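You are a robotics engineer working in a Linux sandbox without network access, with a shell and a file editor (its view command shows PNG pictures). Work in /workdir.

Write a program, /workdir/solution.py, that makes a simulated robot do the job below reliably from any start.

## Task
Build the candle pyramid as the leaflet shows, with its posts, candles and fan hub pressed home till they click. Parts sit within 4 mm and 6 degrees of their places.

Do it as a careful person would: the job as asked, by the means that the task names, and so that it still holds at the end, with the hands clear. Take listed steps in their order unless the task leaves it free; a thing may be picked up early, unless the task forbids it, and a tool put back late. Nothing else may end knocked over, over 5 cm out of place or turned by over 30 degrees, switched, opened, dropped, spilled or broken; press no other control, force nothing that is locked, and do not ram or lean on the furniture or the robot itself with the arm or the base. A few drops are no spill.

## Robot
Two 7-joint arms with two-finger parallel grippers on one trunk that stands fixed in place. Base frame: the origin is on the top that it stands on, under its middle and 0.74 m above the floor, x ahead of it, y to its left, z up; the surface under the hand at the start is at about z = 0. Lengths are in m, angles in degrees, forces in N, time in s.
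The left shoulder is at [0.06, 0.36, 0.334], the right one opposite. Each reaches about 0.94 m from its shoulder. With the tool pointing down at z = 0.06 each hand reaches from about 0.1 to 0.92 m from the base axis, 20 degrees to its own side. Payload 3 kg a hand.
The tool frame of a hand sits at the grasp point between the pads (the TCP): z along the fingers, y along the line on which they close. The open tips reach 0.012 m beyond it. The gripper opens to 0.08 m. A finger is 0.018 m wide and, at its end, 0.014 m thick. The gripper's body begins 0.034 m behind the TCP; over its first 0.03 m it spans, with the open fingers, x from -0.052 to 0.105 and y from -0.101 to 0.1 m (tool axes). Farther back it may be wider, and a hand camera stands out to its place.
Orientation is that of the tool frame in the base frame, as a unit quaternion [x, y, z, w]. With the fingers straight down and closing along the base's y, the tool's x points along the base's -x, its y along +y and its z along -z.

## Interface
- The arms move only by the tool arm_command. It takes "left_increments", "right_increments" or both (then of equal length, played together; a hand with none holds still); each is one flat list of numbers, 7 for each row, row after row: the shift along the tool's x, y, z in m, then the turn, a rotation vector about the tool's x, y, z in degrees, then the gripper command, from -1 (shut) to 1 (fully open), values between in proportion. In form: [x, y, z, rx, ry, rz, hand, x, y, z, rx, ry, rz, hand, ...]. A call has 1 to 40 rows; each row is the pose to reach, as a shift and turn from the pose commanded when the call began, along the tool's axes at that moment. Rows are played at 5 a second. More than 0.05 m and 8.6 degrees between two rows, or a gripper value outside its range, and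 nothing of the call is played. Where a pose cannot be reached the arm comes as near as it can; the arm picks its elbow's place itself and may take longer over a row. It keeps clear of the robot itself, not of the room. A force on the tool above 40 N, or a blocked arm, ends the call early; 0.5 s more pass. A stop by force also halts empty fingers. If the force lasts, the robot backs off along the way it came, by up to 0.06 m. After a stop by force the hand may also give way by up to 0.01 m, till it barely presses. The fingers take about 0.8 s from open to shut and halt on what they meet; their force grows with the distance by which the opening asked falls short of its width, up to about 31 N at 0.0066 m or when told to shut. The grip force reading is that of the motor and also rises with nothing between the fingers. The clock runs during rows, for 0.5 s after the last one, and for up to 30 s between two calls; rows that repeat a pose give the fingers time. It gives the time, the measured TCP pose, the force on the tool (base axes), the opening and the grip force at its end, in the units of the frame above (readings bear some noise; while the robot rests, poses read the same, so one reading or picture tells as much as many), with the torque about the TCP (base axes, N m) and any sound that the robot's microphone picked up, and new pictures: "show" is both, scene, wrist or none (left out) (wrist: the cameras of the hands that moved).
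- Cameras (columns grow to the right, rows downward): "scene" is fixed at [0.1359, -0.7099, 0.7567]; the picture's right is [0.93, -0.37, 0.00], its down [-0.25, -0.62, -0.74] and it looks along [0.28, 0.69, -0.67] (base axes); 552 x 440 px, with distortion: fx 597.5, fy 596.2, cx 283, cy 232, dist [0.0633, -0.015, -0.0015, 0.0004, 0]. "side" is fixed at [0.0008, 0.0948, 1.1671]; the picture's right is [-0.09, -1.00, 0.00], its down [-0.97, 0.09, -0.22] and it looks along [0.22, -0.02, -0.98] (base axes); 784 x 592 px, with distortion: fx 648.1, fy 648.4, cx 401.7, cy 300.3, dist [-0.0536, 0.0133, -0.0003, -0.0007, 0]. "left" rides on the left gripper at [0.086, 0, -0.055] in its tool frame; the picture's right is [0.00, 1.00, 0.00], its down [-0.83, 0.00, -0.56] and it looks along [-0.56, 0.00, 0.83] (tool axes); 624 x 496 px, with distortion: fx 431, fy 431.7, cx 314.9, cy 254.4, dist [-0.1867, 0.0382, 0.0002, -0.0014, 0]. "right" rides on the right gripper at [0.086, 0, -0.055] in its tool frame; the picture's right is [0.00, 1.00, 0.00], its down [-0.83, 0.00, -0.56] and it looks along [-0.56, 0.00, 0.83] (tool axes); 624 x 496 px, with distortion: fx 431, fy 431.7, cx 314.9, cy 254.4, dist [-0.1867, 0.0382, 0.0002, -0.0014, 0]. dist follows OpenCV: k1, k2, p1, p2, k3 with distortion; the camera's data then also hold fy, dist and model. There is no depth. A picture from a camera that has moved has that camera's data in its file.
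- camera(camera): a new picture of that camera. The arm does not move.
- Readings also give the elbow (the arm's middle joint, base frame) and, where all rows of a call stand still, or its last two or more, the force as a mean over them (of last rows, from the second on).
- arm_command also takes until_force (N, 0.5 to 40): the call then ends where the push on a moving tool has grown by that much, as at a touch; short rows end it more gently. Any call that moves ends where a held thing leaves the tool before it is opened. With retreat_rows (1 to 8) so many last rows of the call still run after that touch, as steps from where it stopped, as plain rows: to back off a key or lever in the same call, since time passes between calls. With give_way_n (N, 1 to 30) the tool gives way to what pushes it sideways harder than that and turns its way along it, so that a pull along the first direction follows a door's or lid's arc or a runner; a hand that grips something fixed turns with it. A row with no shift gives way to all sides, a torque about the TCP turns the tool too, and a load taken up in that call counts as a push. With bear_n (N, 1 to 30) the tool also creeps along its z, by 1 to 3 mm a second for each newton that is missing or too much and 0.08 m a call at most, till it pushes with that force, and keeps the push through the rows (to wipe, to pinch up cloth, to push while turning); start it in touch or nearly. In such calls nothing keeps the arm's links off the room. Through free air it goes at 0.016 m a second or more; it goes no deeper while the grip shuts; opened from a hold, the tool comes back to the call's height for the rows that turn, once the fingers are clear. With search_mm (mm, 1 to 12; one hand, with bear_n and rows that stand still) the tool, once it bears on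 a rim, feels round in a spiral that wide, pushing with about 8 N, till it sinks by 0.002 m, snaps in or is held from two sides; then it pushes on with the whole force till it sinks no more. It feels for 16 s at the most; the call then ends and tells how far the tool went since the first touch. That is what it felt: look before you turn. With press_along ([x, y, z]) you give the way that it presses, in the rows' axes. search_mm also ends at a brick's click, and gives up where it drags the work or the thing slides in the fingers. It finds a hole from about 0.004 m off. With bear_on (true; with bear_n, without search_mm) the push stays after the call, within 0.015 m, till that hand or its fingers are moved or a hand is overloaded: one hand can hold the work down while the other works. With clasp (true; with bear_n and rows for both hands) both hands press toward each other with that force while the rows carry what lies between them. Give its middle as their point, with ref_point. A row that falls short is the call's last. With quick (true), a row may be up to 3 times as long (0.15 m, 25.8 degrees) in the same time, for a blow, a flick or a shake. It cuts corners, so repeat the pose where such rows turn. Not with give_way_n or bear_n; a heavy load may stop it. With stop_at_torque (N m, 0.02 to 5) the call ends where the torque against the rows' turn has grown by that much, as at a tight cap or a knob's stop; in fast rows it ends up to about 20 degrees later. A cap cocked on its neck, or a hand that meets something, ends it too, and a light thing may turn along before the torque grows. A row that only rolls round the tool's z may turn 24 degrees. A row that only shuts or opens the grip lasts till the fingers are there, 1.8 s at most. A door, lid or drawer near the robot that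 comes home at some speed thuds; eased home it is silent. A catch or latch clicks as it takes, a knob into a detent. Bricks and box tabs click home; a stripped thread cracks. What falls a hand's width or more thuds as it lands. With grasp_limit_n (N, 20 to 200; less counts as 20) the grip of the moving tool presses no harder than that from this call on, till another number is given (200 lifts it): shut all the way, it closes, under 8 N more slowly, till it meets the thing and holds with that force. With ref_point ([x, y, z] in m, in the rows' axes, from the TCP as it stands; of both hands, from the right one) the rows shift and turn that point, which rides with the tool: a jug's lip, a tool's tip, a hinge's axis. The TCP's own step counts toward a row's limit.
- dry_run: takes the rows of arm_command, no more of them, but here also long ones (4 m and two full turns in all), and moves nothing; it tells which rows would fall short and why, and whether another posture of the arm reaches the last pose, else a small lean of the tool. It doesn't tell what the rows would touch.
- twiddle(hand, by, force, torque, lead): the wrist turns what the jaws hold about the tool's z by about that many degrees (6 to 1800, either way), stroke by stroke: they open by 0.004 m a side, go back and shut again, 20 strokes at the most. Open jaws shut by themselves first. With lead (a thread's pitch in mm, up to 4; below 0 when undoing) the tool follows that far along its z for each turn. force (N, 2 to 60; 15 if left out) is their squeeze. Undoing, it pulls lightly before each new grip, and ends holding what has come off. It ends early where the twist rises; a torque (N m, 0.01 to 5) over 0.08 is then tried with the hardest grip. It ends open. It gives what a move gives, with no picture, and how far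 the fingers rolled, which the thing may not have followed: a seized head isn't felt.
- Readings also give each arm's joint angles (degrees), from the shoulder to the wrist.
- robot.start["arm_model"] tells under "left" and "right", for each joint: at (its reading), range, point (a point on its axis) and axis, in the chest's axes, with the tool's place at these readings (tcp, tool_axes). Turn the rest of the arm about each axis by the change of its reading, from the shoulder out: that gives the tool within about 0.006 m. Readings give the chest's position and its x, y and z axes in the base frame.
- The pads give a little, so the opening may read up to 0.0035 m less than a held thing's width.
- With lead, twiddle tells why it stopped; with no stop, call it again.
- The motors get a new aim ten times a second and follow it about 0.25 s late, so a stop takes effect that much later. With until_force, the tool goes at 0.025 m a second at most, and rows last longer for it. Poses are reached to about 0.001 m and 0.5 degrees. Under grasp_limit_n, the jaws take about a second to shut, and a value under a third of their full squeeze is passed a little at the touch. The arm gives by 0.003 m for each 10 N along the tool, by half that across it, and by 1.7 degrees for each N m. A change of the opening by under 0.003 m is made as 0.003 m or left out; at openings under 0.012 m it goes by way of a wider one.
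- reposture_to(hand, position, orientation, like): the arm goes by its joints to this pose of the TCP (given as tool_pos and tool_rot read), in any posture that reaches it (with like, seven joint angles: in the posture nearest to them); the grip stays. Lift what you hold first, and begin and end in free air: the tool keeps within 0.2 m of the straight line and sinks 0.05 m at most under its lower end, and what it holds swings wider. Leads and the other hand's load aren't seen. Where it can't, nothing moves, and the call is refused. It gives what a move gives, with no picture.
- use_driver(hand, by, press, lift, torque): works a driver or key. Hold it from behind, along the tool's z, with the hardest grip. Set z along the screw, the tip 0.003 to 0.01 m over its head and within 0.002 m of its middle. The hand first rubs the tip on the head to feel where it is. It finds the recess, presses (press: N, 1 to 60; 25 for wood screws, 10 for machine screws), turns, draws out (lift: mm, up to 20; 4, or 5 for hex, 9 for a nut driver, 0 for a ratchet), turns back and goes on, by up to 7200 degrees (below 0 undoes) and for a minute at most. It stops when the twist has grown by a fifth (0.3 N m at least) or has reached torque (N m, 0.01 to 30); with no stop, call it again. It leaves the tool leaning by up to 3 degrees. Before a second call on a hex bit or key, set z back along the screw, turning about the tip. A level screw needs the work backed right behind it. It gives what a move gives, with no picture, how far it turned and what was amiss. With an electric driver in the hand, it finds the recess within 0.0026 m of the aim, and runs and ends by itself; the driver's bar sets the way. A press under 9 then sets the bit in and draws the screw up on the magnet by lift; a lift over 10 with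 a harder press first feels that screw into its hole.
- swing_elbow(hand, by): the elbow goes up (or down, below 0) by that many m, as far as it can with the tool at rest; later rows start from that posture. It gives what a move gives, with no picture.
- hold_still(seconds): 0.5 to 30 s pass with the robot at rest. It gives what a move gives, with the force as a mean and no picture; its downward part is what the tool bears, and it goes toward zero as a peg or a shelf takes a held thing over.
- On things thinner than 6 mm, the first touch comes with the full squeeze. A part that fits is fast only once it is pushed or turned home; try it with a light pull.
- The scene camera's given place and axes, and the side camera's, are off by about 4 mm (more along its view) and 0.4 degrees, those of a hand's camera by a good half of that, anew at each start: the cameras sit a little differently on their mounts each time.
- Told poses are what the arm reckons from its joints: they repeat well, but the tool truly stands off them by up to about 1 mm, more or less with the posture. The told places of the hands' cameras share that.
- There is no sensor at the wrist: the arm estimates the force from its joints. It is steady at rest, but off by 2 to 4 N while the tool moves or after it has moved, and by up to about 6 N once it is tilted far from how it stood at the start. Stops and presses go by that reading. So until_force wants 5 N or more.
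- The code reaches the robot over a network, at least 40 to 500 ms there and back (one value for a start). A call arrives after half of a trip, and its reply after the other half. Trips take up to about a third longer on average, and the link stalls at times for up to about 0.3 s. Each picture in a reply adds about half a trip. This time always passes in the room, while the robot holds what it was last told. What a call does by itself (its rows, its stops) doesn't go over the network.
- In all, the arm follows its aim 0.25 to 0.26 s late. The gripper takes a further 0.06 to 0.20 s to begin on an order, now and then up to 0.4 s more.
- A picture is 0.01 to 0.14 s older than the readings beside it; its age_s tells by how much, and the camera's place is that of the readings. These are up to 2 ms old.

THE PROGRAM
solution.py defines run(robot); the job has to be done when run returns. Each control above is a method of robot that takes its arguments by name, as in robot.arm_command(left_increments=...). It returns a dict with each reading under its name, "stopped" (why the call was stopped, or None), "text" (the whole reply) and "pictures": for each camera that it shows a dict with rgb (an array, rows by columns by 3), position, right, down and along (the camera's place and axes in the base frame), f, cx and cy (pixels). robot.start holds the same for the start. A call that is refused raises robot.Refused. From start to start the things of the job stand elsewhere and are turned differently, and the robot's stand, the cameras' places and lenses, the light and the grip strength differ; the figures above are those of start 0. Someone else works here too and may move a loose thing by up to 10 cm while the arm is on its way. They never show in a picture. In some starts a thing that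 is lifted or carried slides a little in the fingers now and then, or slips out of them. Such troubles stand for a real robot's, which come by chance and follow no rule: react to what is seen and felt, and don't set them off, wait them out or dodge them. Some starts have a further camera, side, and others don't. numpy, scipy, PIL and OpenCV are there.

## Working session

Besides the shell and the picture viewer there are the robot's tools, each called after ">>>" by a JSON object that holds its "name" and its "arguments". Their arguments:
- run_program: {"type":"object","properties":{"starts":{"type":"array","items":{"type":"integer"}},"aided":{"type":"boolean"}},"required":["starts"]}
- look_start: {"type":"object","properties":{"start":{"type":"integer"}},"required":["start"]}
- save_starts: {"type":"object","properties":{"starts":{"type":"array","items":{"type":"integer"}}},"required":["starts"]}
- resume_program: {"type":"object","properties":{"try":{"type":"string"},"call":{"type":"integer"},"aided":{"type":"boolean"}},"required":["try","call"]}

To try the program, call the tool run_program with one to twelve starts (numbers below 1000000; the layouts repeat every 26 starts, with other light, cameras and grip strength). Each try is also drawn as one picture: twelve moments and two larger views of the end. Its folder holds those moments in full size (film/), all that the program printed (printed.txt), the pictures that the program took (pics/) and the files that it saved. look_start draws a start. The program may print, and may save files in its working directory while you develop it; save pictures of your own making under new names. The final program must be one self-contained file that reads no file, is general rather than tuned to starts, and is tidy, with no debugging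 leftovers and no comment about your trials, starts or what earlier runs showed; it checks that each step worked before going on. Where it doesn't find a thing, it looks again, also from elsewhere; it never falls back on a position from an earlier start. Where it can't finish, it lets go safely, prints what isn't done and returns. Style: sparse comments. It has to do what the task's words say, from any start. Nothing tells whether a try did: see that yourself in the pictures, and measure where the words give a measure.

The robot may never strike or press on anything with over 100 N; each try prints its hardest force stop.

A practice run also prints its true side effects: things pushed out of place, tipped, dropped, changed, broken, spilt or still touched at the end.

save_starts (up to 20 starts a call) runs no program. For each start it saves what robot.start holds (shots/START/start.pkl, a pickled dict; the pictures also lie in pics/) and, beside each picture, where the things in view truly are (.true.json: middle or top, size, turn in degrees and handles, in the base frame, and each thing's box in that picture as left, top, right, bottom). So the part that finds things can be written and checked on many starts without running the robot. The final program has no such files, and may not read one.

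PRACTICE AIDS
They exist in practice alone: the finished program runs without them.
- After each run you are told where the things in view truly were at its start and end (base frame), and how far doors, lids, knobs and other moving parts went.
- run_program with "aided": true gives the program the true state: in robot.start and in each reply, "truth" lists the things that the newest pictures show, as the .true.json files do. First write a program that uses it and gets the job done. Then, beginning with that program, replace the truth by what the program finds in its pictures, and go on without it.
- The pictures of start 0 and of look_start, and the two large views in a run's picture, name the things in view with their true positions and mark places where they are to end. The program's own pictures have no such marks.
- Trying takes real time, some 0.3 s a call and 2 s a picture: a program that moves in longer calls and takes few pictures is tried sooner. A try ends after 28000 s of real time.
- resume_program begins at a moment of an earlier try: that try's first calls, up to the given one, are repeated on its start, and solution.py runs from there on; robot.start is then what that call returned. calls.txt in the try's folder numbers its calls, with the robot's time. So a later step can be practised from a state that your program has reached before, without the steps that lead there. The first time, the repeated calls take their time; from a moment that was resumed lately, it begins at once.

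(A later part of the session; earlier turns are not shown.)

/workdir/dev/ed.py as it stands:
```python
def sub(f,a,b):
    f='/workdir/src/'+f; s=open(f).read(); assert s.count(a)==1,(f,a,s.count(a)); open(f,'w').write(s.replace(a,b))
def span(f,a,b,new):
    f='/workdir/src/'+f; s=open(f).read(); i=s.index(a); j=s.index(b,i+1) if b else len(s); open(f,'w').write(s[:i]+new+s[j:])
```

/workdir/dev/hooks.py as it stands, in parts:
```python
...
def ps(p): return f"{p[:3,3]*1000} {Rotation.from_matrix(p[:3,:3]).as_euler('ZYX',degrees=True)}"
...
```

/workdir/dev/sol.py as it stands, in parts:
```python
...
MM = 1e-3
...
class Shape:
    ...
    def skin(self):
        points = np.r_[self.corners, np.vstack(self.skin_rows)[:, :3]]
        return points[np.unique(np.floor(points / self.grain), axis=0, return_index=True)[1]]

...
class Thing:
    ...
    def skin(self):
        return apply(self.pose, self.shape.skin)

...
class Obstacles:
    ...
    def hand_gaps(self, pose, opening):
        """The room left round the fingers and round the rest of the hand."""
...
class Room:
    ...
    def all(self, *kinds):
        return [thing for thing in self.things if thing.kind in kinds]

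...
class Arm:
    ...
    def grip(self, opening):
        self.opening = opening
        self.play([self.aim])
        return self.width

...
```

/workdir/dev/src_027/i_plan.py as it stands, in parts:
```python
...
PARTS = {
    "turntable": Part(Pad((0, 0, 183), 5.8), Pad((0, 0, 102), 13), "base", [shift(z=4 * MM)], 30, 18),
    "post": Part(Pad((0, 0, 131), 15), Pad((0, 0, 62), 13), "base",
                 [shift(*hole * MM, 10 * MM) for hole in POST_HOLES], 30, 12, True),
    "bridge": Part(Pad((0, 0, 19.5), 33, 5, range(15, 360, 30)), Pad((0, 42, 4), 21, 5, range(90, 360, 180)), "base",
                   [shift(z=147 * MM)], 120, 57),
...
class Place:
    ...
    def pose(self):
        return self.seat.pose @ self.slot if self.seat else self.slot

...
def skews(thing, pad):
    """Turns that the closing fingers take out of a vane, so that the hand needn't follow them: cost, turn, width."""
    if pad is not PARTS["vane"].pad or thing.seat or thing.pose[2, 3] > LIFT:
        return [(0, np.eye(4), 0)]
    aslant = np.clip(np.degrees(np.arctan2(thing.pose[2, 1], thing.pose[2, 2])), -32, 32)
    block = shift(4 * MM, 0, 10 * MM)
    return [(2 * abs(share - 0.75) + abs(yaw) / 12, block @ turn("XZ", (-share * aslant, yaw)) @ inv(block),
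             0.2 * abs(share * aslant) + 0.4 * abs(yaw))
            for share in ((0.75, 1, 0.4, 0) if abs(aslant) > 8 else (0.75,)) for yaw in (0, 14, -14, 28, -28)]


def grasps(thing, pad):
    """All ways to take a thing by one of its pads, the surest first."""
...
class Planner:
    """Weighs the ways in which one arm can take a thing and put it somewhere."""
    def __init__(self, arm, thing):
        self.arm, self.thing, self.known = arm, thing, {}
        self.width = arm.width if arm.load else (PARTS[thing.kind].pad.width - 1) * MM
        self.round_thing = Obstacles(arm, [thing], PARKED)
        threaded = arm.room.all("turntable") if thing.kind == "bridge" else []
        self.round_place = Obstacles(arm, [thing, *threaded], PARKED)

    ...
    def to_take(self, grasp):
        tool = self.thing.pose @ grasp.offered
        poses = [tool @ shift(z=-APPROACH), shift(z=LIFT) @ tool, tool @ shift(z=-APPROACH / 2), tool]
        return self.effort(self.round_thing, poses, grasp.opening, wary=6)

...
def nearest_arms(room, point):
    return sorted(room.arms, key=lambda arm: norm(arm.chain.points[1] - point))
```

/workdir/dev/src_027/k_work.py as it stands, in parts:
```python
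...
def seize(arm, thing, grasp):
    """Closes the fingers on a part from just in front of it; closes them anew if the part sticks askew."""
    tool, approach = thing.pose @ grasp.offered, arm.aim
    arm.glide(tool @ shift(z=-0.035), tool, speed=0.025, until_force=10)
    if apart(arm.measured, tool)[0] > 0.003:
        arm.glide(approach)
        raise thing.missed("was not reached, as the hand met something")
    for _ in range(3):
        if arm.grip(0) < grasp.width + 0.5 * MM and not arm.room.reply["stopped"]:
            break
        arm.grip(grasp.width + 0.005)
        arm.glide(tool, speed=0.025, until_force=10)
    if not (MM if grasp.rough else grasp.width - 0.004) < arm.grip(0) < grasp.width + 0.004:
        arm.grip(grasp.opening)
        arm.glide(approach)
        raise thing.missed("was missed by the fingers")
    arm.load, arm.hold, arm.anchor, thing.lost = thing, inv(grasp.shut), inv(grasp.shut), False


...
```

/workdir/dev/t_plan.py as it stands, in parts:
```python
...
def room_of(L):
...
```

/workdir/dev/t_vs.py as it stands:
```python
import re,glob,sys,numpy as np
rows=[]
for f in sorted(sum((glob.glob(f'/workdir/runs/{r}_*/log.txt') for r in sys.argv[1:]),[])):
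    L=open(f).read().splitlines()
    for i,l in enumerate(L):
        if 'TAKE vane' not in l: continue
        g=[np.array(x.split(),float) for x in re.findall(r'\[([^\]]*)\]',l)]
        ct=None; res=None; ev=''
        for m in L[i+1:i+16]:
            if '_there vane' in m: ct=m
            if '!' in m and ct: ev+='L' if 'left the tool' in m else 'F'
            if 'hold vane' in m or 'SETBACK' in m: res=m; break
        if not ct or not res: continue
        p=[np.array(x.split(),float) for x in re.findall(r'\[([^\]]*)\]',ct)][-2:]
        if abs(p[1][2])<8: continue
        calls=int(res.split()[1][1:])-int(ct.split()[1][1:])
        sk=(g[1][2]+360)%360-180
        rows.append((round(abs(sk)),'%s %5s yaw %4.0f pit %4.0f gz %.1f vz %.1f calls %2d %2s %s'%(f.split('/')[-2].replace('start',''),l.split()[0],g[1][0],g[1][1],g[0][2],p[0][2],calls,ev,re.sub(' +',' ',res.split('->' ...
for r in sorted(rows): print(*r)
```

```bash
cd /workdir && grep -v "snap\|     off" runs/027_start168/log.txt | grep -n "TAKE\|PUT\|SETBACK\|FIND\|END\|CAP" | cut -c1-220 | head -90
```

```text
8: 159.4 c62 take TAKE turntable left cost 2.4 grasp [  1.5   0.  185.6] [180. -30. 180.] open 18 to base
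11: 174.1 c70 put PUT turntable cost 0.4 [289.5 489.9   3.3] [32.2  0.  -0. ]
19: 203.1 c80 take TAKE post left cost 2.1 grasp [  0.  -0. 134.] [-60.   0. 180.] open 27 to base
23: 245.8 c89 put PUT post cost 1.7 [318.1 541.9  10.1] [-87.8   0.   -0. ]
31: 272.8 c100 take TAKE post left cost 2.7 grasp [ -1.3   0.8 133.6] [150.  30. 180.] open 27 to base
35: 318.4 c109 put PUT post cost 0.6 [322.8 438.9   9.5] [-148.1    0.1   -0. ]
43: 345.8 c120 take TAKE post left cost 11.1 grasp [ -2.6   0.  132.5] [180.  60. 180.] open 27 to base
47: 390.5 c130 put PUT post cost 7.9 [231.5 487.2   9.9] [-58.1  -0.   -0.1]
58: 439.8 c155 SETBACK the bridge is not where it was
59: 439.8 c155 find_again FIND bridge [565.1 896.3  22.1] [-63.1  -0.  180. ]
63: 472.8 c175 take TAKE bridge left cost 3.2 grasp [-1.4  0.4 22.1] [-15. -30. 180.] open 45 to base
66: 486.5 c183 put PUT bridge cost 0.6 [291.2 489.6 146.8] [-148.4   -0.    -0.1]
74: 510.3 c193 take TAKE candle left cost 2.1 grasp [-0.8  0.  60.9] [180.  15. 180.] open 26 to base
78: 548.3 c202 put PUT candle cost 0.5 [372.9 492.5   9.9] [-163.1   -0.    -0. ]
86: 571.8 c213 take TAKE candle left cost 3.7 grasp [-1.5  0.  60.6] [180.  30. 180.] open 26 to base
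90: 607.3 c223 put PUT candle cost 1.7 [247.9 559.2   9.5] [-88.2  -0.1   0.1]
98: 631.4 c234 take TAKE candle left cost 1.9 grasp [-0. -0. 61.] [-90.   0. 180.] open 26 to rack
102: 674.7 c243 put PUT candle cost 0.2 [203.2 745.2  10.7] [-3.5  0.2 -0.1]
110: 698.3 c253 take TAKE candle left cost 0.9 grasp [-0.  0. 61.] [180.   0. 180.] open 26 to rack
114: 741.2 c262 put PUT candle cost 0.6 [200.3 696.4  10.5] [41.6 -0.1  0.1]
121: 762.8 c272 take TAKE candle left cost 0.9 grasp [-0. -0. 61.] [-150.    0. -180.] open 26 to rack
125: 805.5 c281 put PUT candle cost 0.2 [203.2 746.2   9.7] [26.5 -0.  -0.1]
132: 827.0 c291 take TAKE candle left cost 1.4 grasp [-0. -0. 61.] [-90.   0. 180.] open 26 to rack
136: 870.2 c300 put PUT candle cost 0.6 [200.6 696.   10. ] [-78.3   0.1  -0. ]
144: 893.9 c310 take TAKE candle left cost 1.0 grasp [ 0.  0. 61.] [ 30.   0. 180.] open 26 to rack
148: 938.0 c319 put PUT candle cost 0.2 [202.9 745.3  10.5] [176.7   0.1  -0.2]
156: 962.6 c329 take TAKE candle left cost 1.2 grasp [-0.  0. 61.] [150.   0. 180.] open 26 to rack
160:1006.3 c338 put PUT candle cost 1.9 [200.8 696.2  10.6] [-3.6  0.   0.1]
168:1032.1 c348 take TAKE candle left cost 1.0 grasp [-0.  0. 61.] [120.   0. 180.] open 26 to rack
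172:1074.0 c357 put PUT candle cost 0.3 [203.3 747.   10.4] [26.4  0.1 -0. ]
180:1096.8 c367 take TAKE candle left cost 1.3 grasp [ 0.  0. 61.] [ 60.   0. 180.] open 26 to rack
184:1139.2 c376 put PUT candle cost 0.6 [200.8 697.2  10.4] [-138.7   -0.2    0. ]
192:1167.4 c386 take TAKE candle left cost 1.1 grasp [-0.  0. 61.] [120.   0. 180.] open 26 to rack
196:1209.8 c395 put PUT candle cost 0.3 [204.3 746.1  10.4] [-3.7  0.2 -0.2]
203:1238.0 c405 take TAKE candle left cost 2.2 grasp [ 0.4  0.7 60.9] [ 60.  15. 180.] open 26 to rack
207:1280.5 c414 put PUT candle cost 0.4 [200.9 696.8   9.9] [26.4  0.  -0.1]
214:1303.7 c424 take TAKE candle left cost 1.6 grasp [ 0.  0. 61.] [ 30.   0. 180.] open 26 to rack
218:1345.4 c433 put PUT candle cost 0.5 [204.  746.7  10.3] [-33.9   0.1  -0.1]
225:1375.3 c443 take TAKE candle left cost 2.1 grasp [-0. -0. 61.] [-150.    0. -180.] open 26 to rack
229:1421.0 c452 put PUT candle cost 0.9 [200.1 697.4  10.4] [-123.8   -0.2   -0.1]
236:1446.0 c462 take TAKE candle left cost 2.3 grasp [-0.4 -0.7 60.9] [ 60. -15. 180.] open 26 to rack
240:1491.9 c471 put PUT candle cost 0.4 [205.3 746.6  11.1] [130.8   0.    0.4]
247:1514.6 c481 take TAKE candle left cost 1.8 grasp [ 0.4 -0.7 60.9] [120. -15. 180.] open 26 to rack
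251:1556.9 c490 put PUT candle cost 0.4 [200.3 696.8  10.2] [116.1   0.   -0. ]
258:1578.4 c500 take TAKE candle left cost 2.3 grasp [ 0.  0. 61.] [ 60.   0. 180.] open 26 to rack
262:1621.2 c509 put PUT candle cost 0.9 [203.5 746.4  10.9] [176.4  -0.2  -0.3]
270:1644.1 c519 take TAKE candle left cost 2.1 grasp [-0.  0. 61.] [120.   0. 180.] open 26 to rack
274:1686.9 c528 put PUT candle cost 1.2 [200.9 697.   10.1] [-109.     0.1   -0.1]
281:1710.4 c538 take TAKE candle left cost 2.2 grasp [ 0. -0. 61.] [-30.   0. 180.] open 26 to rack
285:1754.3 c547 put PUT candle cost 0.9 [203.7 746.5  10.9] [-123.9    0.    -0.4]
292:1777.7 c557 take TAKE candle left cost 2.5 grasp [-0.8  0.  60.9] [ -0. -15. 180.] open 26 to rack
296:1819.6 c566 put PUT candle cost 0.4 [200.6 697.7  10.7] [-154.1   -0.1    0.1]
303:1841.1 c576 take TAKE candle left cost 2.3 grasp [-0. -0. 61.] [-90.   0. 180.] open 26 to rack
307:1884.9 c585 put PUT candle cost 0.9 [203.4 747.8  10.8] [-3.9 -0.   0.2]
314:1909.5 c595 take TAKE candle left cost 2.6 grasp [ 0.   1.5 60.6] [ 90.  30. 180.] open 26 to rack
318:1954.6 c604 put PUT candle cost 0.5 [197.6 648.   10.1] [-19.2   0.2   0. ]
325:1981.2 c617 take TAKE candle left cost 2.4 grasp [ 0.   0.8 60.9] [-90. -15. 180.] open 26 to rack
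329:2026.7 c626 put PUT candle cost 0.1 [ 95.  885.1   1.2] [-49.1   0.3   2.1]
331:2039.0 c632 SETBACK the candle was laid down, since it could not be fitted as it was held
332:2041.2 c633 END cpu 1451 ('peak 435 MB', ['3391204'], '14:10') ['t', 'b', 'c', 'c', 'p', 'p', 'p']
```

```bash
cd /workdir && grep -n "def seize" -A22 dev/src_022/k_work.py; grep -n "def skews" -A14 dev/src_022/i_plan.py; cd dev && python t_vs.py 017 020 022 | cut -c1-150; echo; python t_vs.py 023 024 025 027 | cut -c1-150
```

```text
5:def seize(arm, thing, grasp):
6-    """Closes the fingers on a part from just in front of it."""
7-    tool, approach = thing.pose @ grasp.offered, arm.aim
8-    arm.glide(tool @ shift(z=-0.035), tool, speed=0.025, until_force=10)
9-    if apart(arm.measured, tool)[0] > 0.003:
10-        arm.glide(approach)
11-        raise thing.missed("was not reached, as the hand met something")
12-    arm.grip(grasp.width - MM)
13-    if abs(arm.grip(0) - grasp.width) > 0.004:
14-        arm.grip(grasp.opening)
15-        arm.glide(approach)
16-        raise thing.missed("was missed by the fingers")
17-    arm.load, arm.hold, arm.anchor = thing, inv(grasp.shut), inv(grasp.shut)
18-
19-
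20-def reach_for(thing, choice):
21-    arm, grasp = choice.arm, choice.grasp
22-    thing.tried.append(thing.pose @ grasp.offered)
23-    arm.other.park()
24-    arm.grip(grasp.opening)
25-    arm.travel(thing.pose @ grasp.offered @ shift(z=-APPROACH), choice.joints)
26-    if not still_there(arm.room, thing, arm.snap()):
27-        raise (thing.seat or thing).missed()
106:def skews(thing):
107-    """Turns that the closing fingers take out of a vane, so that the hand needn't follow them: cost, turn, width."""
108-    if thing.kind != "vane" or thing.seat:
109-        return [(0, np.eye(4), 0)]
110-    aslant = np.clip(np.degrees(np.arctan(thing.pose[2, 1] / thing.pose[2, 2])), -32, 32)
111-    block = shift(4 * MM, 0, (8 + 2 * np.sign(thing.pose[2, 2])) * MM)
112-    return [(2 * abs(share - 0.65) + abs(yaw) / 12, block @ turn("XZ", (-share * aslant, yaw)) @ inv(block),
113-             0.2 * abs(share * aslant) + 0.4 * abs(yaw))
114-            for share in ((0.65, 1, 0.3, 0) if abs(aslant) > 8 else (0.65,)) for yaw in (0, 14, -14, 28, -28)]
115-
116-
117-def grasps(thing):
118-    """All ways to take a thing, the surest first."""
119-    part, found, skewed = PARTS[thing.kind], [], skews(thing)
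120-    downhill = bearing(thing.pose[2]) if tilt_of(thing.pose) > 8 and part.period <= 30 else 0
8 020_82 814.6 yaw   -0 pit    0 gz 15.9 vz 10.0 calls  4     pad [ 0.4 -0. 2.1] pitch 0.5 roll 0.9 w 11.5
9 017_87 775.8 yaw    0 pit    0 gz 15.9 vz 11.0 calls  4     pad [-1. 0.3 2.7] pitch 1.2 roll 1.9 w 11.8
9 022_104 1081.1 yaw -180 pit    0 gz 16.9 vz 9.3 calls  5     pad [-0. -0.2 3. ] pitch -2.7 roll 4.8 w 11.9
12 020_88 825.7 yaw    3 pit   15 gz 15.8 vz 10.8 calls  4     pad [ 1.1 -0. 3.9] pitch 14.7 roll -1.6 w 11.2
13 022_120 1107.6 yaw    0 pit    0 gz 16.8 vz 9.7 calls  5     pad [ 0.5 -0. 5.1] pitch -1.3 roll 1.4 w 11.6
16 022_127 1271.3 yaw  -10 pit   18 gz 16.4 vz 11.2 calls  5     pad [0.2 0.1 3.2] pitch 9.5 roll -0.2 w 11.5
17 020_80 963.0 yaw  -27 pit    9 gz 15.4 vz 10.7 calls  4     pad [ 0.8 -0.2 -0.4] pitch -1.1 roll 0.9 w 11.2
17 022_114 211.3 yaw  180 pit    0 gz 16.7 vz 10.8 calls  5     pad [-1.3 0. 1.3] pitch -0.5 roll 2.1 w 11.4
18 020_80 765.5 yaw    0 pit    0 gz 15.7 vz 10.4 calls  4     pad [ 0.6 -0.3 2.1] pitch 0.5 roll 0.7 w 11.2
18 022_127 1047.6 yaw   -5 pit  -14 gz 16.6 vz 10.6 calls  5     pad [-0.2 0.2 4.5] pitch -13.5 roll 1.1 w 11.5
19 017_80 749.6 yaw   -0 pit    0 gz 15.7 vz 10.7 calls  4     pad [ 0.4 -0. 3.3] pitch 3.4 roll 0.2 w 11.2
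19 017_80 848.0 yaw    0 pit    0 gz 15.7 vz 10.5 calls  4     pad [0.9 0.1 2.4] pitch 3.0 roll 0.3 w 11.3
19 017_80 903.5 yaw    0 pit    0 gz 15.7 vz 10.5 calls  4  F  pad [0.8 0. 3.2] pitch 3.2 roll 0.9 w 11.2
19 017_87 652.5 yaw   -0 pit    0 gz 15.7 vz 10.6 calls  4     pad [-0.9 0.5 3.6] pitch 1.9 roll 1.1 w 11.8
19 017_87 693.3 yaw    0 pit    0 gz 15.7 vz 10.5 calls  4     pad [0.3 0.4 3.5] pitch 3.0 roll 1.4 w 11.5
19 020_101 590.1 yaw  180 pit    0 gz 15.7 vz 9.3 calls  4     pad [-0.1 0. 4.3] pitch -2.4 roll 2.0 w 11.7
19 020_80 1174.5 yaw  180 pit    0 gz 15.7 vz 10.6 calls  4     pad [-0.7 -0. 4.3] pitch -0.4 roll -1.3 w 11.4
19 020_80 724.9 yaw   -0 pit    0 gz 15.7 vz 10.8 calls  4     pad [-0.3 -0.3 3.5] pitch 3.8 roll -0.8 w 11.3
19 020_82 1025.7 yaw  180 pit    0 gz 15.7 vz 10.4 calls  4     pad [-0.1 0.1 4.2] pitch 0.3 roll -1.9 w 11.8
19 020_82 702.5 yaw    0 pit    0 gz 15.7 vz 10.6 calls  4     pad [ 0.1 -0. 3. ] pitch 2.6 roll 0.2 w 11.2
19 020_82 742.4 yaw    0 pit    0 gz 15.7 vz 10.6 calls  4     pad [-0.2 -0.1 2.7] pitch 2.4 roll 1.3 w 11.5
19 020_82 779.0 yaw  180 pit    0 gz 15.7 vz 10.1 calls  4     pad [-0.1 0.1 3.2] pitch -1.5 roll 0.2 w 11.5
19 020_82 994.4 yaw    0 pit    0 gz 15.7 vz 10.5 calls  4     pad [-0.2 -0.1 2.6] pitch 2.6 roll 1.3 w 11.5
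19 020_88 788.9 yaw   -0 pit    0 gz 15.7 vz 10.4 calls  4     pad [ 0. -0.4 0.9] pitch 3.0 roll 0.4 w 11.3
19 020_88 872.9 yaw   -0 pit    0 gz 15.7 vz 10.0 calls  4     pad [ 0.2 -0.4 0.8] pitch 3.5 roll -0.5 w 11.3
19 022_104 799.8 yaw    0 pit    0 gz 16.6 vz 10.3 calls  5  L  the vane slipped out of the fingers
19 022_104 857.7 yaw  180 pit    0 gz 16.6 vz 9.9 calls  5     pad [-0.4 0.2 6.6] pitch -1.0 roll -1.7 w 11.2
19 022_104 963.2 yaw  180 pit    0 gz 16.6 vz 9.5 calls  5     pad [-0.7 0.1 6. ] pitch -2.3 roll -0.2 w 11.2
19 022_120 1044.4 yaw    0 pit    0 gz 16.6 vz 10.7 calls  5     pad [0.5 0.1 5.4] pitch 0.8 roll -0.7 w 11.2
19 022_120 822.9 yaw    0 pit    0 gz 16.6 vz 10.7 calls  5     pad [-0.7 -0. 3.2] pitch 1.5 roll -0.6 w 11.9
19 022_120 889.1 yaw    0 pit    0 gz 16.6 vz 10.7 calls  5     pad [ 0.1 -0.1 0.4] pitch 3.2 roll -0.6 w 11.6
19 022_120 950.5 yaw  180 pit    0 gz 16.6 vz 10.6 calls  5     pad [0. 0. 3.] pitch 0.0 roll -0.0 w 13.3
19 022_127 1111.1 yaw   -0 pit    0 gz 16.6 vz 10.8 calls  5     pad [-0.3 -0. 3.9] pitch 3.2 roll 0.4 w 11.8
19 022_127 806.0 yaw    0 pit    0 gz 16.6 vz 10.8 calls  5     pad [ 0.7 -0. 4.3] pitch 3.1 roll 1.0 w 11.8
19 022_127 927.6 yaw    0 pit    0 gz 16.6 vz 11.0 calls  5     pad [ 0.5 -0.1 3.6] pitch 2.3 roll 1.2 w 11.2
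19 022_127 984.9 yaw  180 pit    0 gz 16.6 vz 11.1 calls  5     pad [-1.2 0.1 3.7] pitch -3.0 roll -0.4 w 11.5
20 017_87 728.6 yaw    0 pit    0 gz 15.7 vz 10.1 calls  4     pad [-0.2 -0.1 4.1] pitch -0.2 roll 0.0 w 11.8
20 020_101 627.6 yaw  180 pit    0 gz 15.7 vz 10.0 calls  4     pad [-0.3 0. 5.8] pitch -2.4 roll 0.7 w 11.7
20 020_80 888.3 yaw    0 pit    0 gz 15.7 vz 10.3 calls  4     pad [ 0.2 -0.3 -0.8] pitch 2.2 roll -0.2 w 11.4
20 020_88 754.3 yaw    0 pit    0 gz 15.6 vz 10.0 calls  4     pad [-0.8 -0.5 0.1] pitch 3.0 roll -0.1 w 11.5
20 020_88 915.0 yaw    8 pit  -19 gz 15.6 vz 10.1 calls  4     pad [ 0.7 -0.4 1.1] pitch -8.2 roll -0.7 w 11.5
20 022_104 1151.0 yaw   -5 pit  -14 gz 16.5 vz 10.4 calls  2  F  the vane was not reached, as the hand met something
20 022_104 917.0 yaw  180 pit    0 gz 16.6 vz 9.7 calls  5     pad [-0.7 -0. 2.2] pitch -1.3 roll -0.1 w 11.5
20 022_114 111.8 yaw    0 pit    0 gz 16.6 vz 10.5 calls  5     pad [ 0.1 -0.2 4. ] pitch 2.6 roll -0.2 w 11.5
20 022_120 1203.3 yaw  175 pit   14 gz 16.5 vz 10.2 calls  2     the vane was not reached, as the hand met something
20 022_120 1379.9 yaw  175 pit   14 gz 16.5 vz 10.2 calls  2     the vane was not reached, as the hand met something
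20 022_120 1509.7 yaw  175 pit   14 gz 16.5 vz 10.4 calls  2     the vane was not reached, as the hand met something
20 022_120 1631.8 yaw -172 pit   19 gz 16.7 vz 10.2 calls  5     pad [-0.4 0. 3.2] pitch 9.6 roll 3.4 w 11.6
20 022_127 124.8 yaw    0 pit    0 gz 16.6 vz 10.9 calls  5     pad [0.2 0.1 4.8] pitch 2.5 roll -0.6 w 11.5
20 022_127 877.9 yaw -180 pit    0 gz 16.6 vz 10.0 calls  5     pad [-1.5 0.1 8.8] pitch -5.8 roll -1.2 w 11.2
21 020_88 1003.4 yaw  177 pit  -33 gz 19.0 vz 10.3 calls  4     pad [-0. 0. 8.] pitch -30.0 roll -0.0 w 6.5
22 022_104 1186.2 yaw  -11 pit  -28 gz 17.3 vz 10.6 calls  2  F  the vane was not reached, as the hand met something
22 022_104 121.6 yaw  -11 pit  -28 gz 16.2 vz 10.2 calls  5     pad [1.4 0.1 1.7] pitch -27.3 roll -1.7 w 11.9
30 020_82 857.6 yaw    0 pit    0 gz 15.2 vz 10.6 calls  4  F  pad [ 0.3 -0. 3.4] pitch 4.9 roll 1.5 w 11.5
30 022_104 1023.3 yaw   -8 pit  -13 gz 16.0 vz 10.6 calls  5  F  pad [-0.9 0. 5.5] pitch -9.8 roll 1.9 w 11.5
30 022_104 1117.6 yaw    0 pit    0 gz 16.1 vz 10.4 calls  2  F  the vane was not reached, as the hand met something
30 022_104 1222.2 yaw  180 pit    0 gz 16.1 vz 10.1 calls  5     pad [-0.4 -0. 4.1] pitch -0.5 roll -1.4 w 11.9
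30 022_114 154.2 yaw  -17 pit   27 gz 15.0 vz 10.4 calls  5     pad [ 1.2 -0.1 0.6] pitch 17.8 roll 0.2 w 11.2
30 022_120 2212.5 yaw   17 pit  -27 gz 16.5 vz 10.5 calls  5     pad [ 1.9 -0.1 -1. ] pitch -10.2 roll -0.4 w 11.6
31 022_120 1868.0 yaw -176 pit   20 gz 16.3 vz 10.6 calls  2     the vane was not reached, as the hand met something
34 020_101 668.1 yaw  172 pit  -39 gz 15.7 vz 9.9 calls  4  F  pad [-5.3 0. 8.1] pitch -57.0 roll 0.3 w 11.7
36 022_127 169.6 yaw  -30 pit  -55 gz 15.2 vz 10.9 calls  5     pad [0.6 0.3 2.4] pitch -57.1 roll -0.4 w 12.1
38 020_82 947.3 yaw  -26 pit  -38 gz 14.5 vz 10.6 calls  4  F  pad [-0.1 0.1 3.5] pitch -40.4 roll 0.8 w 11.5
39 022_120 142.2 yaw  -26 pit  -38 gz 15.3 vz 10.8 calls  5     pad [0.1 0.1 2. ] pitch -42.4 roll -0.1 w 11.9

0 027_177 1336.6 yaw -152 pit    0 gz 19.7 vz 10.3 calls  2     the vane was not reached, as the hand met something
7 027_177 1725.9 yaw   80 pit  -34 gz 19.1 vz 10.7 calls  2  F  the vane was not reached, as the hand met something
12 024_78 1320.5 yaw   -0 pit    0 gz 16.9 vz 9.8 calls 13     pad [-0.1 -0.2 3.8] pitch -0.2 roll -2.4 w 11.9
12 025_134 1191.3 yaw   -0 pit    0 gz 16.9 vz 10.0 calls  8     pad [ 0.9 -0.5 5.3] pitch 0.8 roll 1.3 w 11.3
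12 025_137 1223.5 yaw   -0 pit    0 gz 16.9 vz 10.4 calls  5     pad [ 0.8 -0.2 2.9] pitch 1.2 roll 1.2 w 11.5
12 027_181 990.7 yaw  180 pit    0 gz 16.9 vz 10.3 calls  5     pad [-0.6 0.1 3.6] pitch -0.6 roll -0.3 w 11.5
17 027_166 211.2 yaw  180 pit    0 gz 16.7 vz 10.0 calls  5     pad [-1.2 -0.3 1.6] pitch -2.5 roll 2.3 w 11.6
19 025_134 1509.1 yaw    0 pit    0 gz 16.6 vz 12.1 calls  5     pad [-0.7 -0.2 6.9] pitch 3.8 roll 1.4 w 11.3
19 027_177 1427.4 yaw  144 pit   19 gz 17.1 vz 10.3 calls  8     pad [ 3.2 -0.1 12.5] pitch 36.1 roll -2.5 w 10.6
20 025_133 1508.3 yaw  180 pit    0 gz 16.6 vz 10.7 calls  8     pad [-3.3 0.2 10.6] pitch 19.1 roll 1.0 w 11.0
20 025_145 881.9 yaw    0 pit    0 gz 16.6 vz 11.0 calls  5     pad [ 0.2 -0.1 2.6] pitch 2.7 roll 0.8 w 11.8
20 027_169 826.6 yaw    0 pit    0 gz 16.6 vz 10.6 calls  5     pad [0.5 0.1 3.7] pitch 2.7 roll 1.4 w 11.7
20 027_177 905.0 yaw  180 pit    0 gz 16.6 vz 11.1 calls  5     pad [-0.9 -0.2 2. ] pitch -3.5 roll 2.8 w 11.6
21 025_133 1257.2 yaw  180 pit    0 gz 16.5 vz 10.7 calls  5     pad [-0.7 0.3 1.5] pitch -2.0 roll 2.6 w 11.8
21 025_133 1948.0 yaw    0 pit    0 gz 16.5 vz 10.6 calls 13 FF  pad [1.4 0.3 8.8] pitch 2.9 roll 1.5 w 11.0
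21 025_134 1460.5 yaw    0 pit    0 gz 16.5 vz 9.4 calls  5     pad [ 0.2 -0.6 2.7] pitch 3.2 roll 0.9 w 11.6
21 025_134 962.7 yaw  180 pit    0 gz 16.5 vz 8.8 calls  5     pad [-0.6 -0.5 1.9] pitch -3.1 roll -0.4 w 11.9
21 025_148 1153.8 yaw  180 pit    0 gz 16.5 vz 9.8 calls  8     pad [ 0. -0. 7.5] pitch -1.0 roll -4.2 w 11.2
21 025_148 1231.6 yaw  180 pit    0 gz 16.5 vz 10.1 calls  5     pad [-0.9 0. 2.2] pitch -1.6 roll -1.3 w 11.5
21 027_166 1244.8 yaw    0 pit    0 gz 16.6 vz 10.3 calls  8     pad [ 3.1 -0.3 8.2] pitch 2.0 roll 3.4 w 11.0
21 027_166 1302.9 yaw -180 pit    0 gz 16.5 vz 9.4 calls  8     pad [-1.9 -0.3 14.1] pitch 6.7 roll 0.7 w 10.7
21 027_169 741.5 yaw  180 pit    0 gz 16.5 vz 9.3 calls 11     pad [ 0.2 -0. 8.8] pitch -1.5 roll -4.8 w 11.2
21 027_171 844.2 yaw  180 pit    0 gz 16.5 vz 9.7 calls  8     pad [0.4 0.2 7.6] pitch -0.4 roll -4.7 w 11.6
21 027_177 1085.9 yaw   -0 pit    0 gz 16.5 vz 9.6 calls  5     pad [ 0.5 -0.1 3.8] pitch 2.4 roll 1.2 w 11.8
22 024_78 1432.2 yaw    0 pit    0 gz 16.5 vz 10.1 calls  8     pad [-0.7 -0.1 6.6] pitch 1.7 roll 2.9 w 11.3
22 024_78 1485.6 yaw  180 pit    0 gz 16.5 vz 9.9 calls  5     pad [-0.5 -0.1 1.8] pitch -3.0 roll -2.0 w 11.9
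22 025_133 1339.8 yaw    0 pit    0 gz 16.5 vz 11.4 calls  8     pad [1.6 0.6 6.7] pitch 3.3 roll 1.2 w 11.0
22 025_133 1426.2 yaw   -0 pit    0 gz 16.5 vz 11.7 calls  5     pad [0.1 0.3 1.4] pitch 4.1 roll -0.5 w 11.5
22 025_133 1600.3 yaw    0 pit    0 gz 16.5 vz 10.7 calls  5     pad [-0.4 0.1 1.1] pitch 4.0 roll -2.3 w 11.8
22 025_133 1779.8 yaw    0 pit    0 gz 16.5 vz 10.5 calls  5     pad [ 0.8 -0. 3.6] pitch 3.1 roll 1.3 w 11.5
22 025_134 1307.1 yaw  174 pit   14 gz 16.4 vz 9.4 calls  8     pad [-0.7 -0.5 0.8] pitch 11.7 roll -0.6 w 11.9
22 025_134 1365.3 yaw  180 pit    0 gz 16.5 vz 9.0 calls  8     pad [ 0.2 -0.4 8. ] pitch -2.1 roll -4.2 w 11.3
22 025_134 1412.4 yaw  180 pit    0 gz 16.5 vz 9.7 calls  8     pad [ 0.2 -0.4 8.4] pitch -0.6 roll -4.1 w 11.3
22 025_134 1558.2 yaw  180 pit    0 gz 16.5 vz 8.4 calls  8     pad [-0.9 -0.3 3.4] pitch -3.3 roll -0.1 w 11.0
22 025_135 761.3 yaw  180 pit    0 gz 16.5 vz 10.1 calls  8     pad [-0.8 -0.1 6.8] pitch -3.3 roll -3.9 w 11.1
22 025_135 909.5 yaw    0 pit    0 gz 16.5 vz 10.7 calls  5     pad [-0.2 -0.2 1.7] pitch 4.2 roll -0.2 w 11.5
22 025_137 1287.2 yaw   -6 pit  -14 gz 16.4 vz 10.2 calls  5     pad [ 2. -0. 0.6] pitch -11.2 roll -0.9 w 11.5
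22 025_140 113.3 yaw  180 pit    0 gz 16.5 vz 9.7 calls  5     pad [-0.4 0.1 2.2] pitch -2.8 roll 2.6 w 12.0
22 025_145 823.1 yaw  180 pit    0 gz 16.5 vz 10.5 calls  8     pad [-0.1 -0. 6.9] pitch -0.8 roll -3.3 w 11.3
22 025_148 1104.4 yaw    0 pit    0 gz 16.5 vz 10.5 calls  8     pad [1.1 0.2 7.3] pitch 2.9 roll 1.4 w 11.2
22 025_148 1192.9 yaw    0 pit    0 gz 16.5 vz 10.4 calls  8 FF  pad [1.4 0.1 7.3] pitch 2.4 roll 2.1 w 11.2
22 025_148 783.1 yaw  180 pit    0 gz 16.5 vz 10.0 calls  5     pad [-0.3 -0. 2.4] pitch -1.2 roll -0.4 w 11.8
22 025_148 837.0 yaw    0 pit    0 gz 16.5 vz 10.2 calls  5     pad [-0. -0.3 4.2] pitch 4.0 roll -0.3 w 11.5
22 027_161 773.1 yaw  180 pit    0 gz 16.5 vz 10.5 calls  8     pad [-1.6 -0.1 3.6] pitch -2.6 roll -1.2 w 11.3
22 027_161 818.2 yaw    0 pit    0 gz 16.5 vz 10.6 calls  5     pad [ 0.2 -0.1 2.7] pitch 2.3 roll 0.2 w 11.9
22 027_161 922.0 yaw -180 pit    0 gz 16.5 vz 9.9 calls  8     pad [-1.5 -0.1 2.4] pitch -0.2 roll -0.9 w 11.3
22 027_166 1023.5 yaw    0 pit    0 gz 16.5 vz 10.5 calls  5     pad [ 1.4 -0.3 3.7] pitch 2.8 roll 1.0 w 11.6
22 027_166 1073.7 yaw  180 pit    0 gz 16.5 vz 9.7 calls  5     pad [-1.1 -0.2 1.2] pitch -1.7 roll -0.7 w 11.6
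22 027_166 1336.3 yaw    0 pit    0 gz 16.5 vz 10.3 calls  8     pad [ 1.7 -0.1 6.7] pitch 2.4 roll 1.6 w 11.3
22 027_166 1371.3 yaw  180 pit    0 gz 16.5 vz 10.0 calls  8     pad [-0.7 -0.3 8.2] pitch -2.2 roll -4.2 w 11.0
22 027_166 1407.9 yaw   -0 pit    0 gz 16.5 vz 10.2 calls  8     pad [ 0. -0.1 6.9] pitch 1.4 roll 3.1 w 11.3
22 027_166 1444.4 yaw  180 pit    0 gz 16.5 vz 9.0 calls 11     pad [-0.9 -0.3 7. ] pitch -1.5 roll -4.4 w 11.3
22 027_166 1622.6 yaw  180 pit    0 gz 16.5 vz 9.4 calls 11 FL  the vane slipped out of the fingers
22 027_166 1685.3 yaw -180 pit    0 gz 16.5 vz 9.6 calls  8     pad [-0.3 -0.2 1.3] pitch -2.2 roll 0.4 w 11.9
22 027_166 822.9 yaw    0 pit    0 gz 16.5 vz 10.2 calls  8     pad [ 1.9 -0.2 9.7] pitch 3.1 roll -2.3 w 11.0
22 027_166 884.2 yaw    0 pit    0 gz 16.5 vz 10.1 calls  8     pad [1.7 0.2 9.3] pitch 3.3 roll 0.9 w 11.0
22 027_166 929.6 yaw    0 pit    0 gz 16.5 vz 10.6 calls  5     pad [ 2.8 -0.4 1.7] pitch -0.2 roll 0.3 w 11.3
22 027_166 969.5 yaw  180 pit    0 gz 16.5 vz 9.6 calls  8  L  the vane slipped out of the fingers
22 027_169 1034.8 yaw    0 pit    0 gz 16.5 vz 9.8 calls 11     pad [-0.2 0.2 9.8] pitch 2.3 roll 1.0 w 10.9
22 027_169 707.3 yaw    0 pit    0 gz 16.5 vz 9.3 calls  8     pad [0.6 0.3 7.8] pitch 2.9 roll 1.7 w 11.2
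22 027_169 776.3 yaw    0 pit    0 gz 16.5 vz 11.0 calls  8     pad [0.2 0.4 7.2] pitch 2.4 roll 3.1 w 11.0
22 027_171 1004.8 yaw   -0 pit    0 gz 16.5 vz 10.5 calls  8     pad [1. 0.4 7.5] pitch 2.4 roll 2.0 w 11.2
22 027_171 1046.5 yaw -180 pit    0 gz 16.5 vz 9.7 calls  8     pad [0.4 0.1 7.9] pitch -1.6 roll -5.1 w 11.6
22 027_171 1123.6 yaw -180 pit    0 gz 16.5 vz 9.8 calls  8     pad [0. 0.2 6.5] pitch -0.4 roll -4.5 w 11.6
22 027_171 546.6 yaw  180 pit    0 gz 16.5 vz 9.8 calls 11     pad [-0.8 0. 6.9] pitch -3.2 roll -4.3 w 11.2
22 027_171 642.8 yaw  180 pit    0 gz 16.5 vz 10.0 calls 13     pad [-0.1 0.2 6.6] pitch -0.5 roll -3.0 w 11.6
22 027_171 804.8 yaw    0 pit    0 gz 16.5 vz 10.6 calls  8     pad [0.8 0.2 8.2] pitch 3.1 roll 2.6 w 11.2
22 027_177 1195.6 yaw    0 pit    0 gz 16.5 vz 10.2 calls  8     pad [0.8 0.2 6.9] pitch 2.4 roll 1.6 w 11.2
22 027_177 1858.0 yaw   -0 pit    0 gz 16.5 vz 10.3 calls  8     pad [1. 0. 9.1] pitch 2.4 roll 0.5 w 10.9
22 027_177 1907.9 yaw  180 pit    0 gz 16.5 vz 10.2 calls  5     pad [-0.5 -0.1 1.8] pitch -2.2 roll 0.8 w 11.8
22 027_177 723.3 yaw   -0 pit    0 gz 16.5 vz 10.6 calls  5     pad [ 0.7 -0.2 3.5] pitch 4.6 roll 1.8 w 11.5
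22 027_177 992.6 yaw  180 pit    0 gz 16.5 vz 9.6 calls  5     pad [-4.7 -0.1 5.9] pitch 18.6 roll -0.2 w 11.1
22 027_181 1037.4 yaw  180 pit    0 gz 16.5 vz 10.7 calls  8     pad [-1.1 0.1 7.5] pitch -2.5 roll -3.9 w 11.2
22 027_181 747.6 yaw    0 pit    0 gz 16.5 vz 10.4 calls  5     pad [0.1 0. 0.8] pitch 3.9 roll -0.1 w 11.5
22 027_181 806.2 yaw    0 pit    0 gz 16.5 vz 10.3 calls  5     pad [0.2 0. 0.4] pitch 3.9 roll -0.3 w 11.5
23 024_78 1377.5 yaw    0 pit    0 gz 16.5 vz 10.0 calls  5     pad [ 0.3 -0.4 0.4] pitch 3.1 roll 0.4 w 11.9
23 025_134 1051.7 yaw   -6 pit  -14 gz 16.4 vz 9.9 calls  5     pad [ 0.3 -0.4 4.9] pitch -10.8 roll 0.7 w 11.3
23 025_134 1128.9 yaw   -0 pit    0 gz 16.5 vz 9.5 calls  5     pad [ 0.3 -0.5 4.3] pitch 3.6 roll 0.6 w 11.6
23 025_134 1255.2 yaw  180 pit    0 gz 16.5 vz 9.6 calls  8     pad [-0.6 -0.5 7.7] pitch -3.1 roll -4.4 w 11.0
23 025_134 1617.1 yaw  174 pit   14 gz 16.4 vz 9.4 calls  5     pad [-1.2 -0.5 2.7] pitch 10.8 roll 1.4 w 11.6
23 025_137 1160.7 yaw    0 pit    0 gz 16.5 vz 10.3 calls  5     pad [-0.1 -0.1 3.3] pitch 2.9 roll 0.1 w 11.9
23 025_148 695.8 yaw    0 pit    0 gz 16.5 vz 10.5 calls  5     pad [ 0.2 -0.2 4.6] pitch 4.1 roll 0.3 w 11.5
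23 025_148 738.6 yaw    0 pit    0 gz 16.4 vz 10.0 calls  5     pad [ 0.2 -0.1 2.1] pitch 3.3 roll 0.4 w 11.5
23 025_148 897.7 yaw   -0 pit    0 gz 16.4 vz 10.3 calls  5     pad [ 0.7 -0.1 1.4] pitch 4.0 roll 0.5 w 11.2
23 025_148 949.1 yaw  174 pit   14 gz 16.4 vz 10.3 calls  5     pad [-4.8 0.1 -0.1] pitch 10.2 roll 0.4 w 11.2
23 025_155 790.9 yaw   -0 pit    0 gz 16.4 vz 10.6 calls  5     pad [ 0.2 -0.3 2.1] pitch 3.4 roll -0.4 w 11.5
23 027_161 718.1 yaw    0 pit    0 gz 17.7 vz 10.6 calls  5     pad [ 0.7 -0.2 2.6] pitch 4.2 roll 0.1 w 11.6
23 027_166 1481.0 yaw    0 pit    0 gz 16.5 vz 10.3 calls 11  F  pad [ 2.1 -0.4 -1.4] pitch 3.8 roll 0.2 w 11.3
23 027_169 931.2 yaw    6 pit   14 gz 16.4 vz 10.2 calls  5     pad [-0.6 0.1 4. ] pitch 17.7 roll 1.9 w 11.5
23 027_169 974.1 yaw    0 pit    0 gz 16.5 vz 10.3 calls  5     pad [-0.3 0.1 4.4] pitch 3.7 roll 1.2 w 11.8
23 027_171 1082.2 yaw   -0 pit    0 gz 16.5 vz 10.7 calls  8     pad [0.6 0.3 7.1] pitch 1.5 roll 3.3 w 11.2
23 027_171 587.4 yaw   -0 pit    0 gz 16.5 vz 10.5 calls  8     pad [-0.2 0.4 6.8] pitch 1.3 roll 3.2 w 11.6
23 027_171 692.7 yaw    0 pit    0 gz 16.5 vz 10.9 calls  5     pad [ 0.4 -0. 4.2] pitch 4.8 roll 0.0 w 11.6
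23 027_181 933.4 yaw   -0 pit    0 gz 16.5 vz 10.0 calls  5     pad [1. 0.1 3. ] pitch 3.0 roll 0.7 w 11.5
25 024_78 126.5 yaw  -12 pit  -28 gz 16.1 vz 11.0 calls  5     pad [ 0. -0. 3.1] pitch -27.3 roll 0.9 w 11.9
26 024_78 1626.4 yaw  -13 pit  -28 gz 17.1 vz 11.0 calls  5     pad [-1.2 -0.2 5.3] pitch -27.9 roll 2.6 w 11.3
28 027_171 881.2 yaw    0 pit    0 gz 16.2 vz 10.4 calls 11  L  the vane was missed by the fingers
29 025_133 2004.9 yaw    0 pit    0 gz 16.1 vz 10.4 calls  5     pad [ 0.5 -0. 4.2] pitch 4.7 roll 1.3 w 11.8
29 025_134 228.5 yaw    0 pit    0 gz 16.1 vz 10.0 calls  8     pad [ 1.1 -0.2 7.9] pitch 4.7 roll 1.9 w 11.3
29 025_137 940.0 yaw    0 pit    0 gz 16.1 vz 10.5 calls  5     pad [ 0.4 -0. 2.8] pitch 5.5 roll 0.4 w 11.5
29 025_148 993.1 yaw  180 pit    0 gz 16.1 vz 9.7 calls  8 FF  pad [-1. 0.1 11.2] pitch 0.2 roll 0.6 w 10.9
29 027_169 1075.3 yaw    0 pit    0 gz 16.1 vz 9.9 calls  8     pad [0.9 0.4 9.3] pitch 5.5 roll 0.4 w 10.9
29 027_169 1111.1 yaw    0 pit    0 gz 16.1 vz 9.4 calls  5     pad [-1.7 0.1 -0.2] pitch 5.0 roll -0.8 w 12.0
29 027_177 1141.9 yaw    0 pit    0 gz 16.1 vz 10.4 calls 11     the vane was missed by the fingers
30 024_8 126.4 yaw -153 pit  -19 gz 16.3 vz 10.7 calls  8  F  pad [-0.5 -0.1 0.1] pitch -35.5 roll 0.2 w 11.5
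30 025_133 1867.6 yaw  172 pit   13 gz 16.0 vz 10.4 calls  5     pad [-1.1 0.1 -0.9] pitch 10.1 roll 1.9 w 11.8
30 025_134 296.2 yaw  -21 pit  -41 gz 15.7 vz 10.2 calls  5     pad [ 0.4 -0.3 2.6] pitch -41.7 roll -0.9 w 11.9
30 025_135 834.5 yaw    0 pit    0 gz 16.0 vz 10.6 calls  5     pad [ 0.9 -0.2 6.5] pitch 6.2 roll 0.4 w 11.1
30 025_137 1021.7 yaw  180 pit    0 gz 16.1 vz 10.5 calls  5     pad [-0.3 -0.1 4.5] pitch -4.4 roll 1.2 w 11.5
30 025_137 233.1 yaw   -0 pit    0 gz 16.1 vz 10.3 calls  5     pad [ 0.4 -0.2 1.4] pitch 4.4 roll 0.8 w 11.5
30 025_148 1030.7 yaw  180 pit    0 gz 16.1 vz 9.7 calls  8     pad [-0.8 0. 9.6] pitch -1.7 roll -0.2 w 10.9
30 025_148 1071.9 yaw -180 pit    0 gz 16.1 vz 9.9 calls  5     pad [-0.6 -0.1 7.3] pitch -2.8 roll -4.4 w 11.2
30 025_155 160.5 yaw  180 pit    0 gz 16.1 vz 10.6 calls  5     pad [-1.2 -0.2 5.1] pitch -5.8 roll -1.5 w 11.2
30 027_166 1134.3 yaw  180 pit    0 gz 16.1 vz 9.5 calls 13     pad [ 4.2 -0.3 2.5] pitch -19.4 roll -6.2 w 13.3
30 027_166 1193.9 yaw    0 pit    0 gz 16.1 vz 10.2 calls  5     pad [ 0.3 -0.1 1.6] pitch 9.5 roll 0.8 w 11.6
30 027_166 132.6 yaw  -17 pit   27 gz 15.0 vz 9.8 calls  5     pad [-0.3 0.2 -0.8] pitch 18.0 roll 0.3 w 11.6
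30 027_171 919.2 yaw   -0 pit    0 gz 16.1 vz 10.5 calls 13 LF  the vane was missed by the fingers
30 027_171 957.4 yaw    0 pit    0 gz 16.1 vz 10.5 calls  5     pad [0.8 0.1 1.1] pitch 5.8 roll 0.4 w 11.6
30 027_177 1543.4 yaw    8 pit   13 gz 17.1 vz 10.7 calls  8     the vane was missed by the fingers
30 027_177 1589.2 yaw    8 pit   13 gz 16.0 vz 10.7 calls  5     pad [-1.5 -0.2 2.3] pitch 19.3 roll 2.7 w 11.9
30 027_181 160.9 yaw  180 pit    0 gz 16.1 vz 9.2 calls  5     pad [-0.3 0.1 2.1] pitch -4.6 roll -0.8 w 11.7
31 024_78 1526.8 yaw   -8 pit  -13 gz 16.0 vz 10.9 calls  5     pad [ 0.3 -0.1 3.8] pitch -7.4 roll -0.0 w 11.3
31 025_133 231.3 yaw  -12 pit    7 gz 15.5 vz 11.0 calls  8     pad [-0.5 0.5 8.5] pitch 3.2 roll 0.8 w 11.0
31 027_161 861.0 yaw    0 pit    0 gz 16.0 vz 9.8 calls  5     pad [0.7 0. 2. ] pitch 5.1 roll 0.3 w 11.6
31 027_169 868.5 yaw  180 pit    0 gz 16.0 vz 9.4 calls 11     pad [-1.3 0.1 5.2] pitch -3.1 roll -0.9 w 11.4
48 027_177 1806.0 yaw  123 pit  -35 gz 16.8 vz 10.9 calls  5     pad [-5.2 7.5 9.2] pitch -47.8 roll -37.4 w 19.7
156 027_177 2102.1 yaw  -28 pit    4 gz 1.7 vz 16.5 calls  2     the vane was not reached, as the hand met something
```

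```bash
cd /workdir/dev && python - <<'E'
from ed import *
span('k_work.py','def seize','    tool, approach','''def seize(arm, thing, grasp):
    """Closes the fingers on a part from just in front of it, gently at first."""
''')
span('k_work.py','    for _ in range(3):\n        if arm.grip(0)','    if not (MM if','''    arm.grip(grasp.width - MM)
''')
sub('i_plan.py','2 * abs(share - 0.75) + abs(yaw) / 12','max(3 * (share - 0.6), 0.6 - share) + abs(yaw) / 12')
sub('i_plan.py','((0.75, 1, 0.4, 0) if abs(aslant) > 8 else (0.75,))','((0.6, 0.8, 1, 0.3, 0) if abs(aslant) > 8 else (0.6,))')
sub('i_plan.py','''        threaded = arm.room''','''        self.round_thing.floor = np.clip(thing.skin[:, 2].min(), -1.5 * MM, 0)
        threaded = arm.room''')
E
cd .. && python build.py -n dev/hooks.py; cd dev; cat viz.py | head -20; python - <<'E'
from t_plan import *
room=room_of(8)
th=[t for t in room.all('vane') if not t.seat][0]
print(ps(th.pose), th.skin[:,2].min())
P=Planner(nearest_arms(room,th.middle)[0],th)
for g in grasps(th,PARTS['vane'].pad)[:40]:
    tool=th.pose@g.offered
    print('%.2f'%g.cost,ps(g.offered),'open %.1f'%(g.opening*1000),np.array(P.round_thing.hand_gaps(tool,g.opening))*1000,'%.2f'%P.to_take(g)[0])
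E
```

```text
import sys; sys.path.insert(0,'/workdir/dev')
from sol import *
import sol,pickle,time
np.set_printoptions(precision=2,suppress=True,linewidth=170)
def ld(run,n): return pickle.load(open(f'/workdir/runs/{run}/{n}.pkl','rb'))
def overlay(shot,items,size=480,pad=12,blockers=(),full=False):
    px=[outline(sh,po,shot,blockers)[1] for sh,po in items]; allp=np.vstack(px)
    if full or not len(allp): c=shot.size/2; r=shot.size[0]/2
    else: lo,hi=allp.min(0),allp.max(0); c=(lo+hi)/2; r=(hi-lo).max()/2+pad
    s=size/2/r; M=np.array([[-s,0,size/2+s*c[0]],[0,-s,size/2+s*c[1]]])
    im=cv2.warpAffine(np.ascontiguousarray(shot.rgb[:,:,::-1]),M,(size,size),flags=cv2.INTER_CUBIC)
    for k,p in enumerate(px):
        for u,v in p@M[:,:2].T+M[:,2]: cv2.circle(im,(int(u*16),int(v*16)),14,[(255,0,0),(0,255,0),(255,255,0),(255,0,255)][k%4],-1,cv2.LINE_AA,4)
    return im
def sheet(ims,c=4,name='m'):
    ims=list(ims)
    c=min(c,len(ims))
    while len(ims)%c: ims.append(ims[0]*0)
    cv2.imwrite(f'/workdir/v/{name}.png',np.vstack([np.hstack(ims[i:i+c]) for i in range(0,len(ims),c)]))
def ps(p): return f"{p[:3,3]*1000} ypr {Rotation.from_matrix(p[:3,:3]).as_euler('ZYX',degrees=True)}"Traceback (most recent call last):
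  File "<stdin>", line 2, in <module>
  File "/workdir/dev/t_plan.py", line 4, in room_of
    for k,p,seat in pickle.load(open(f'/workdir/dev/rooms/{L}.pkl','rb')):
                                ~~~~^^^^^^^^^^^^^^^^^^^^^^^^^^^^^^^^^^^^
FileNotFoundError: [Errno 2] No such file or directory: '/workdir/dev/rooms/8.pkl'
```

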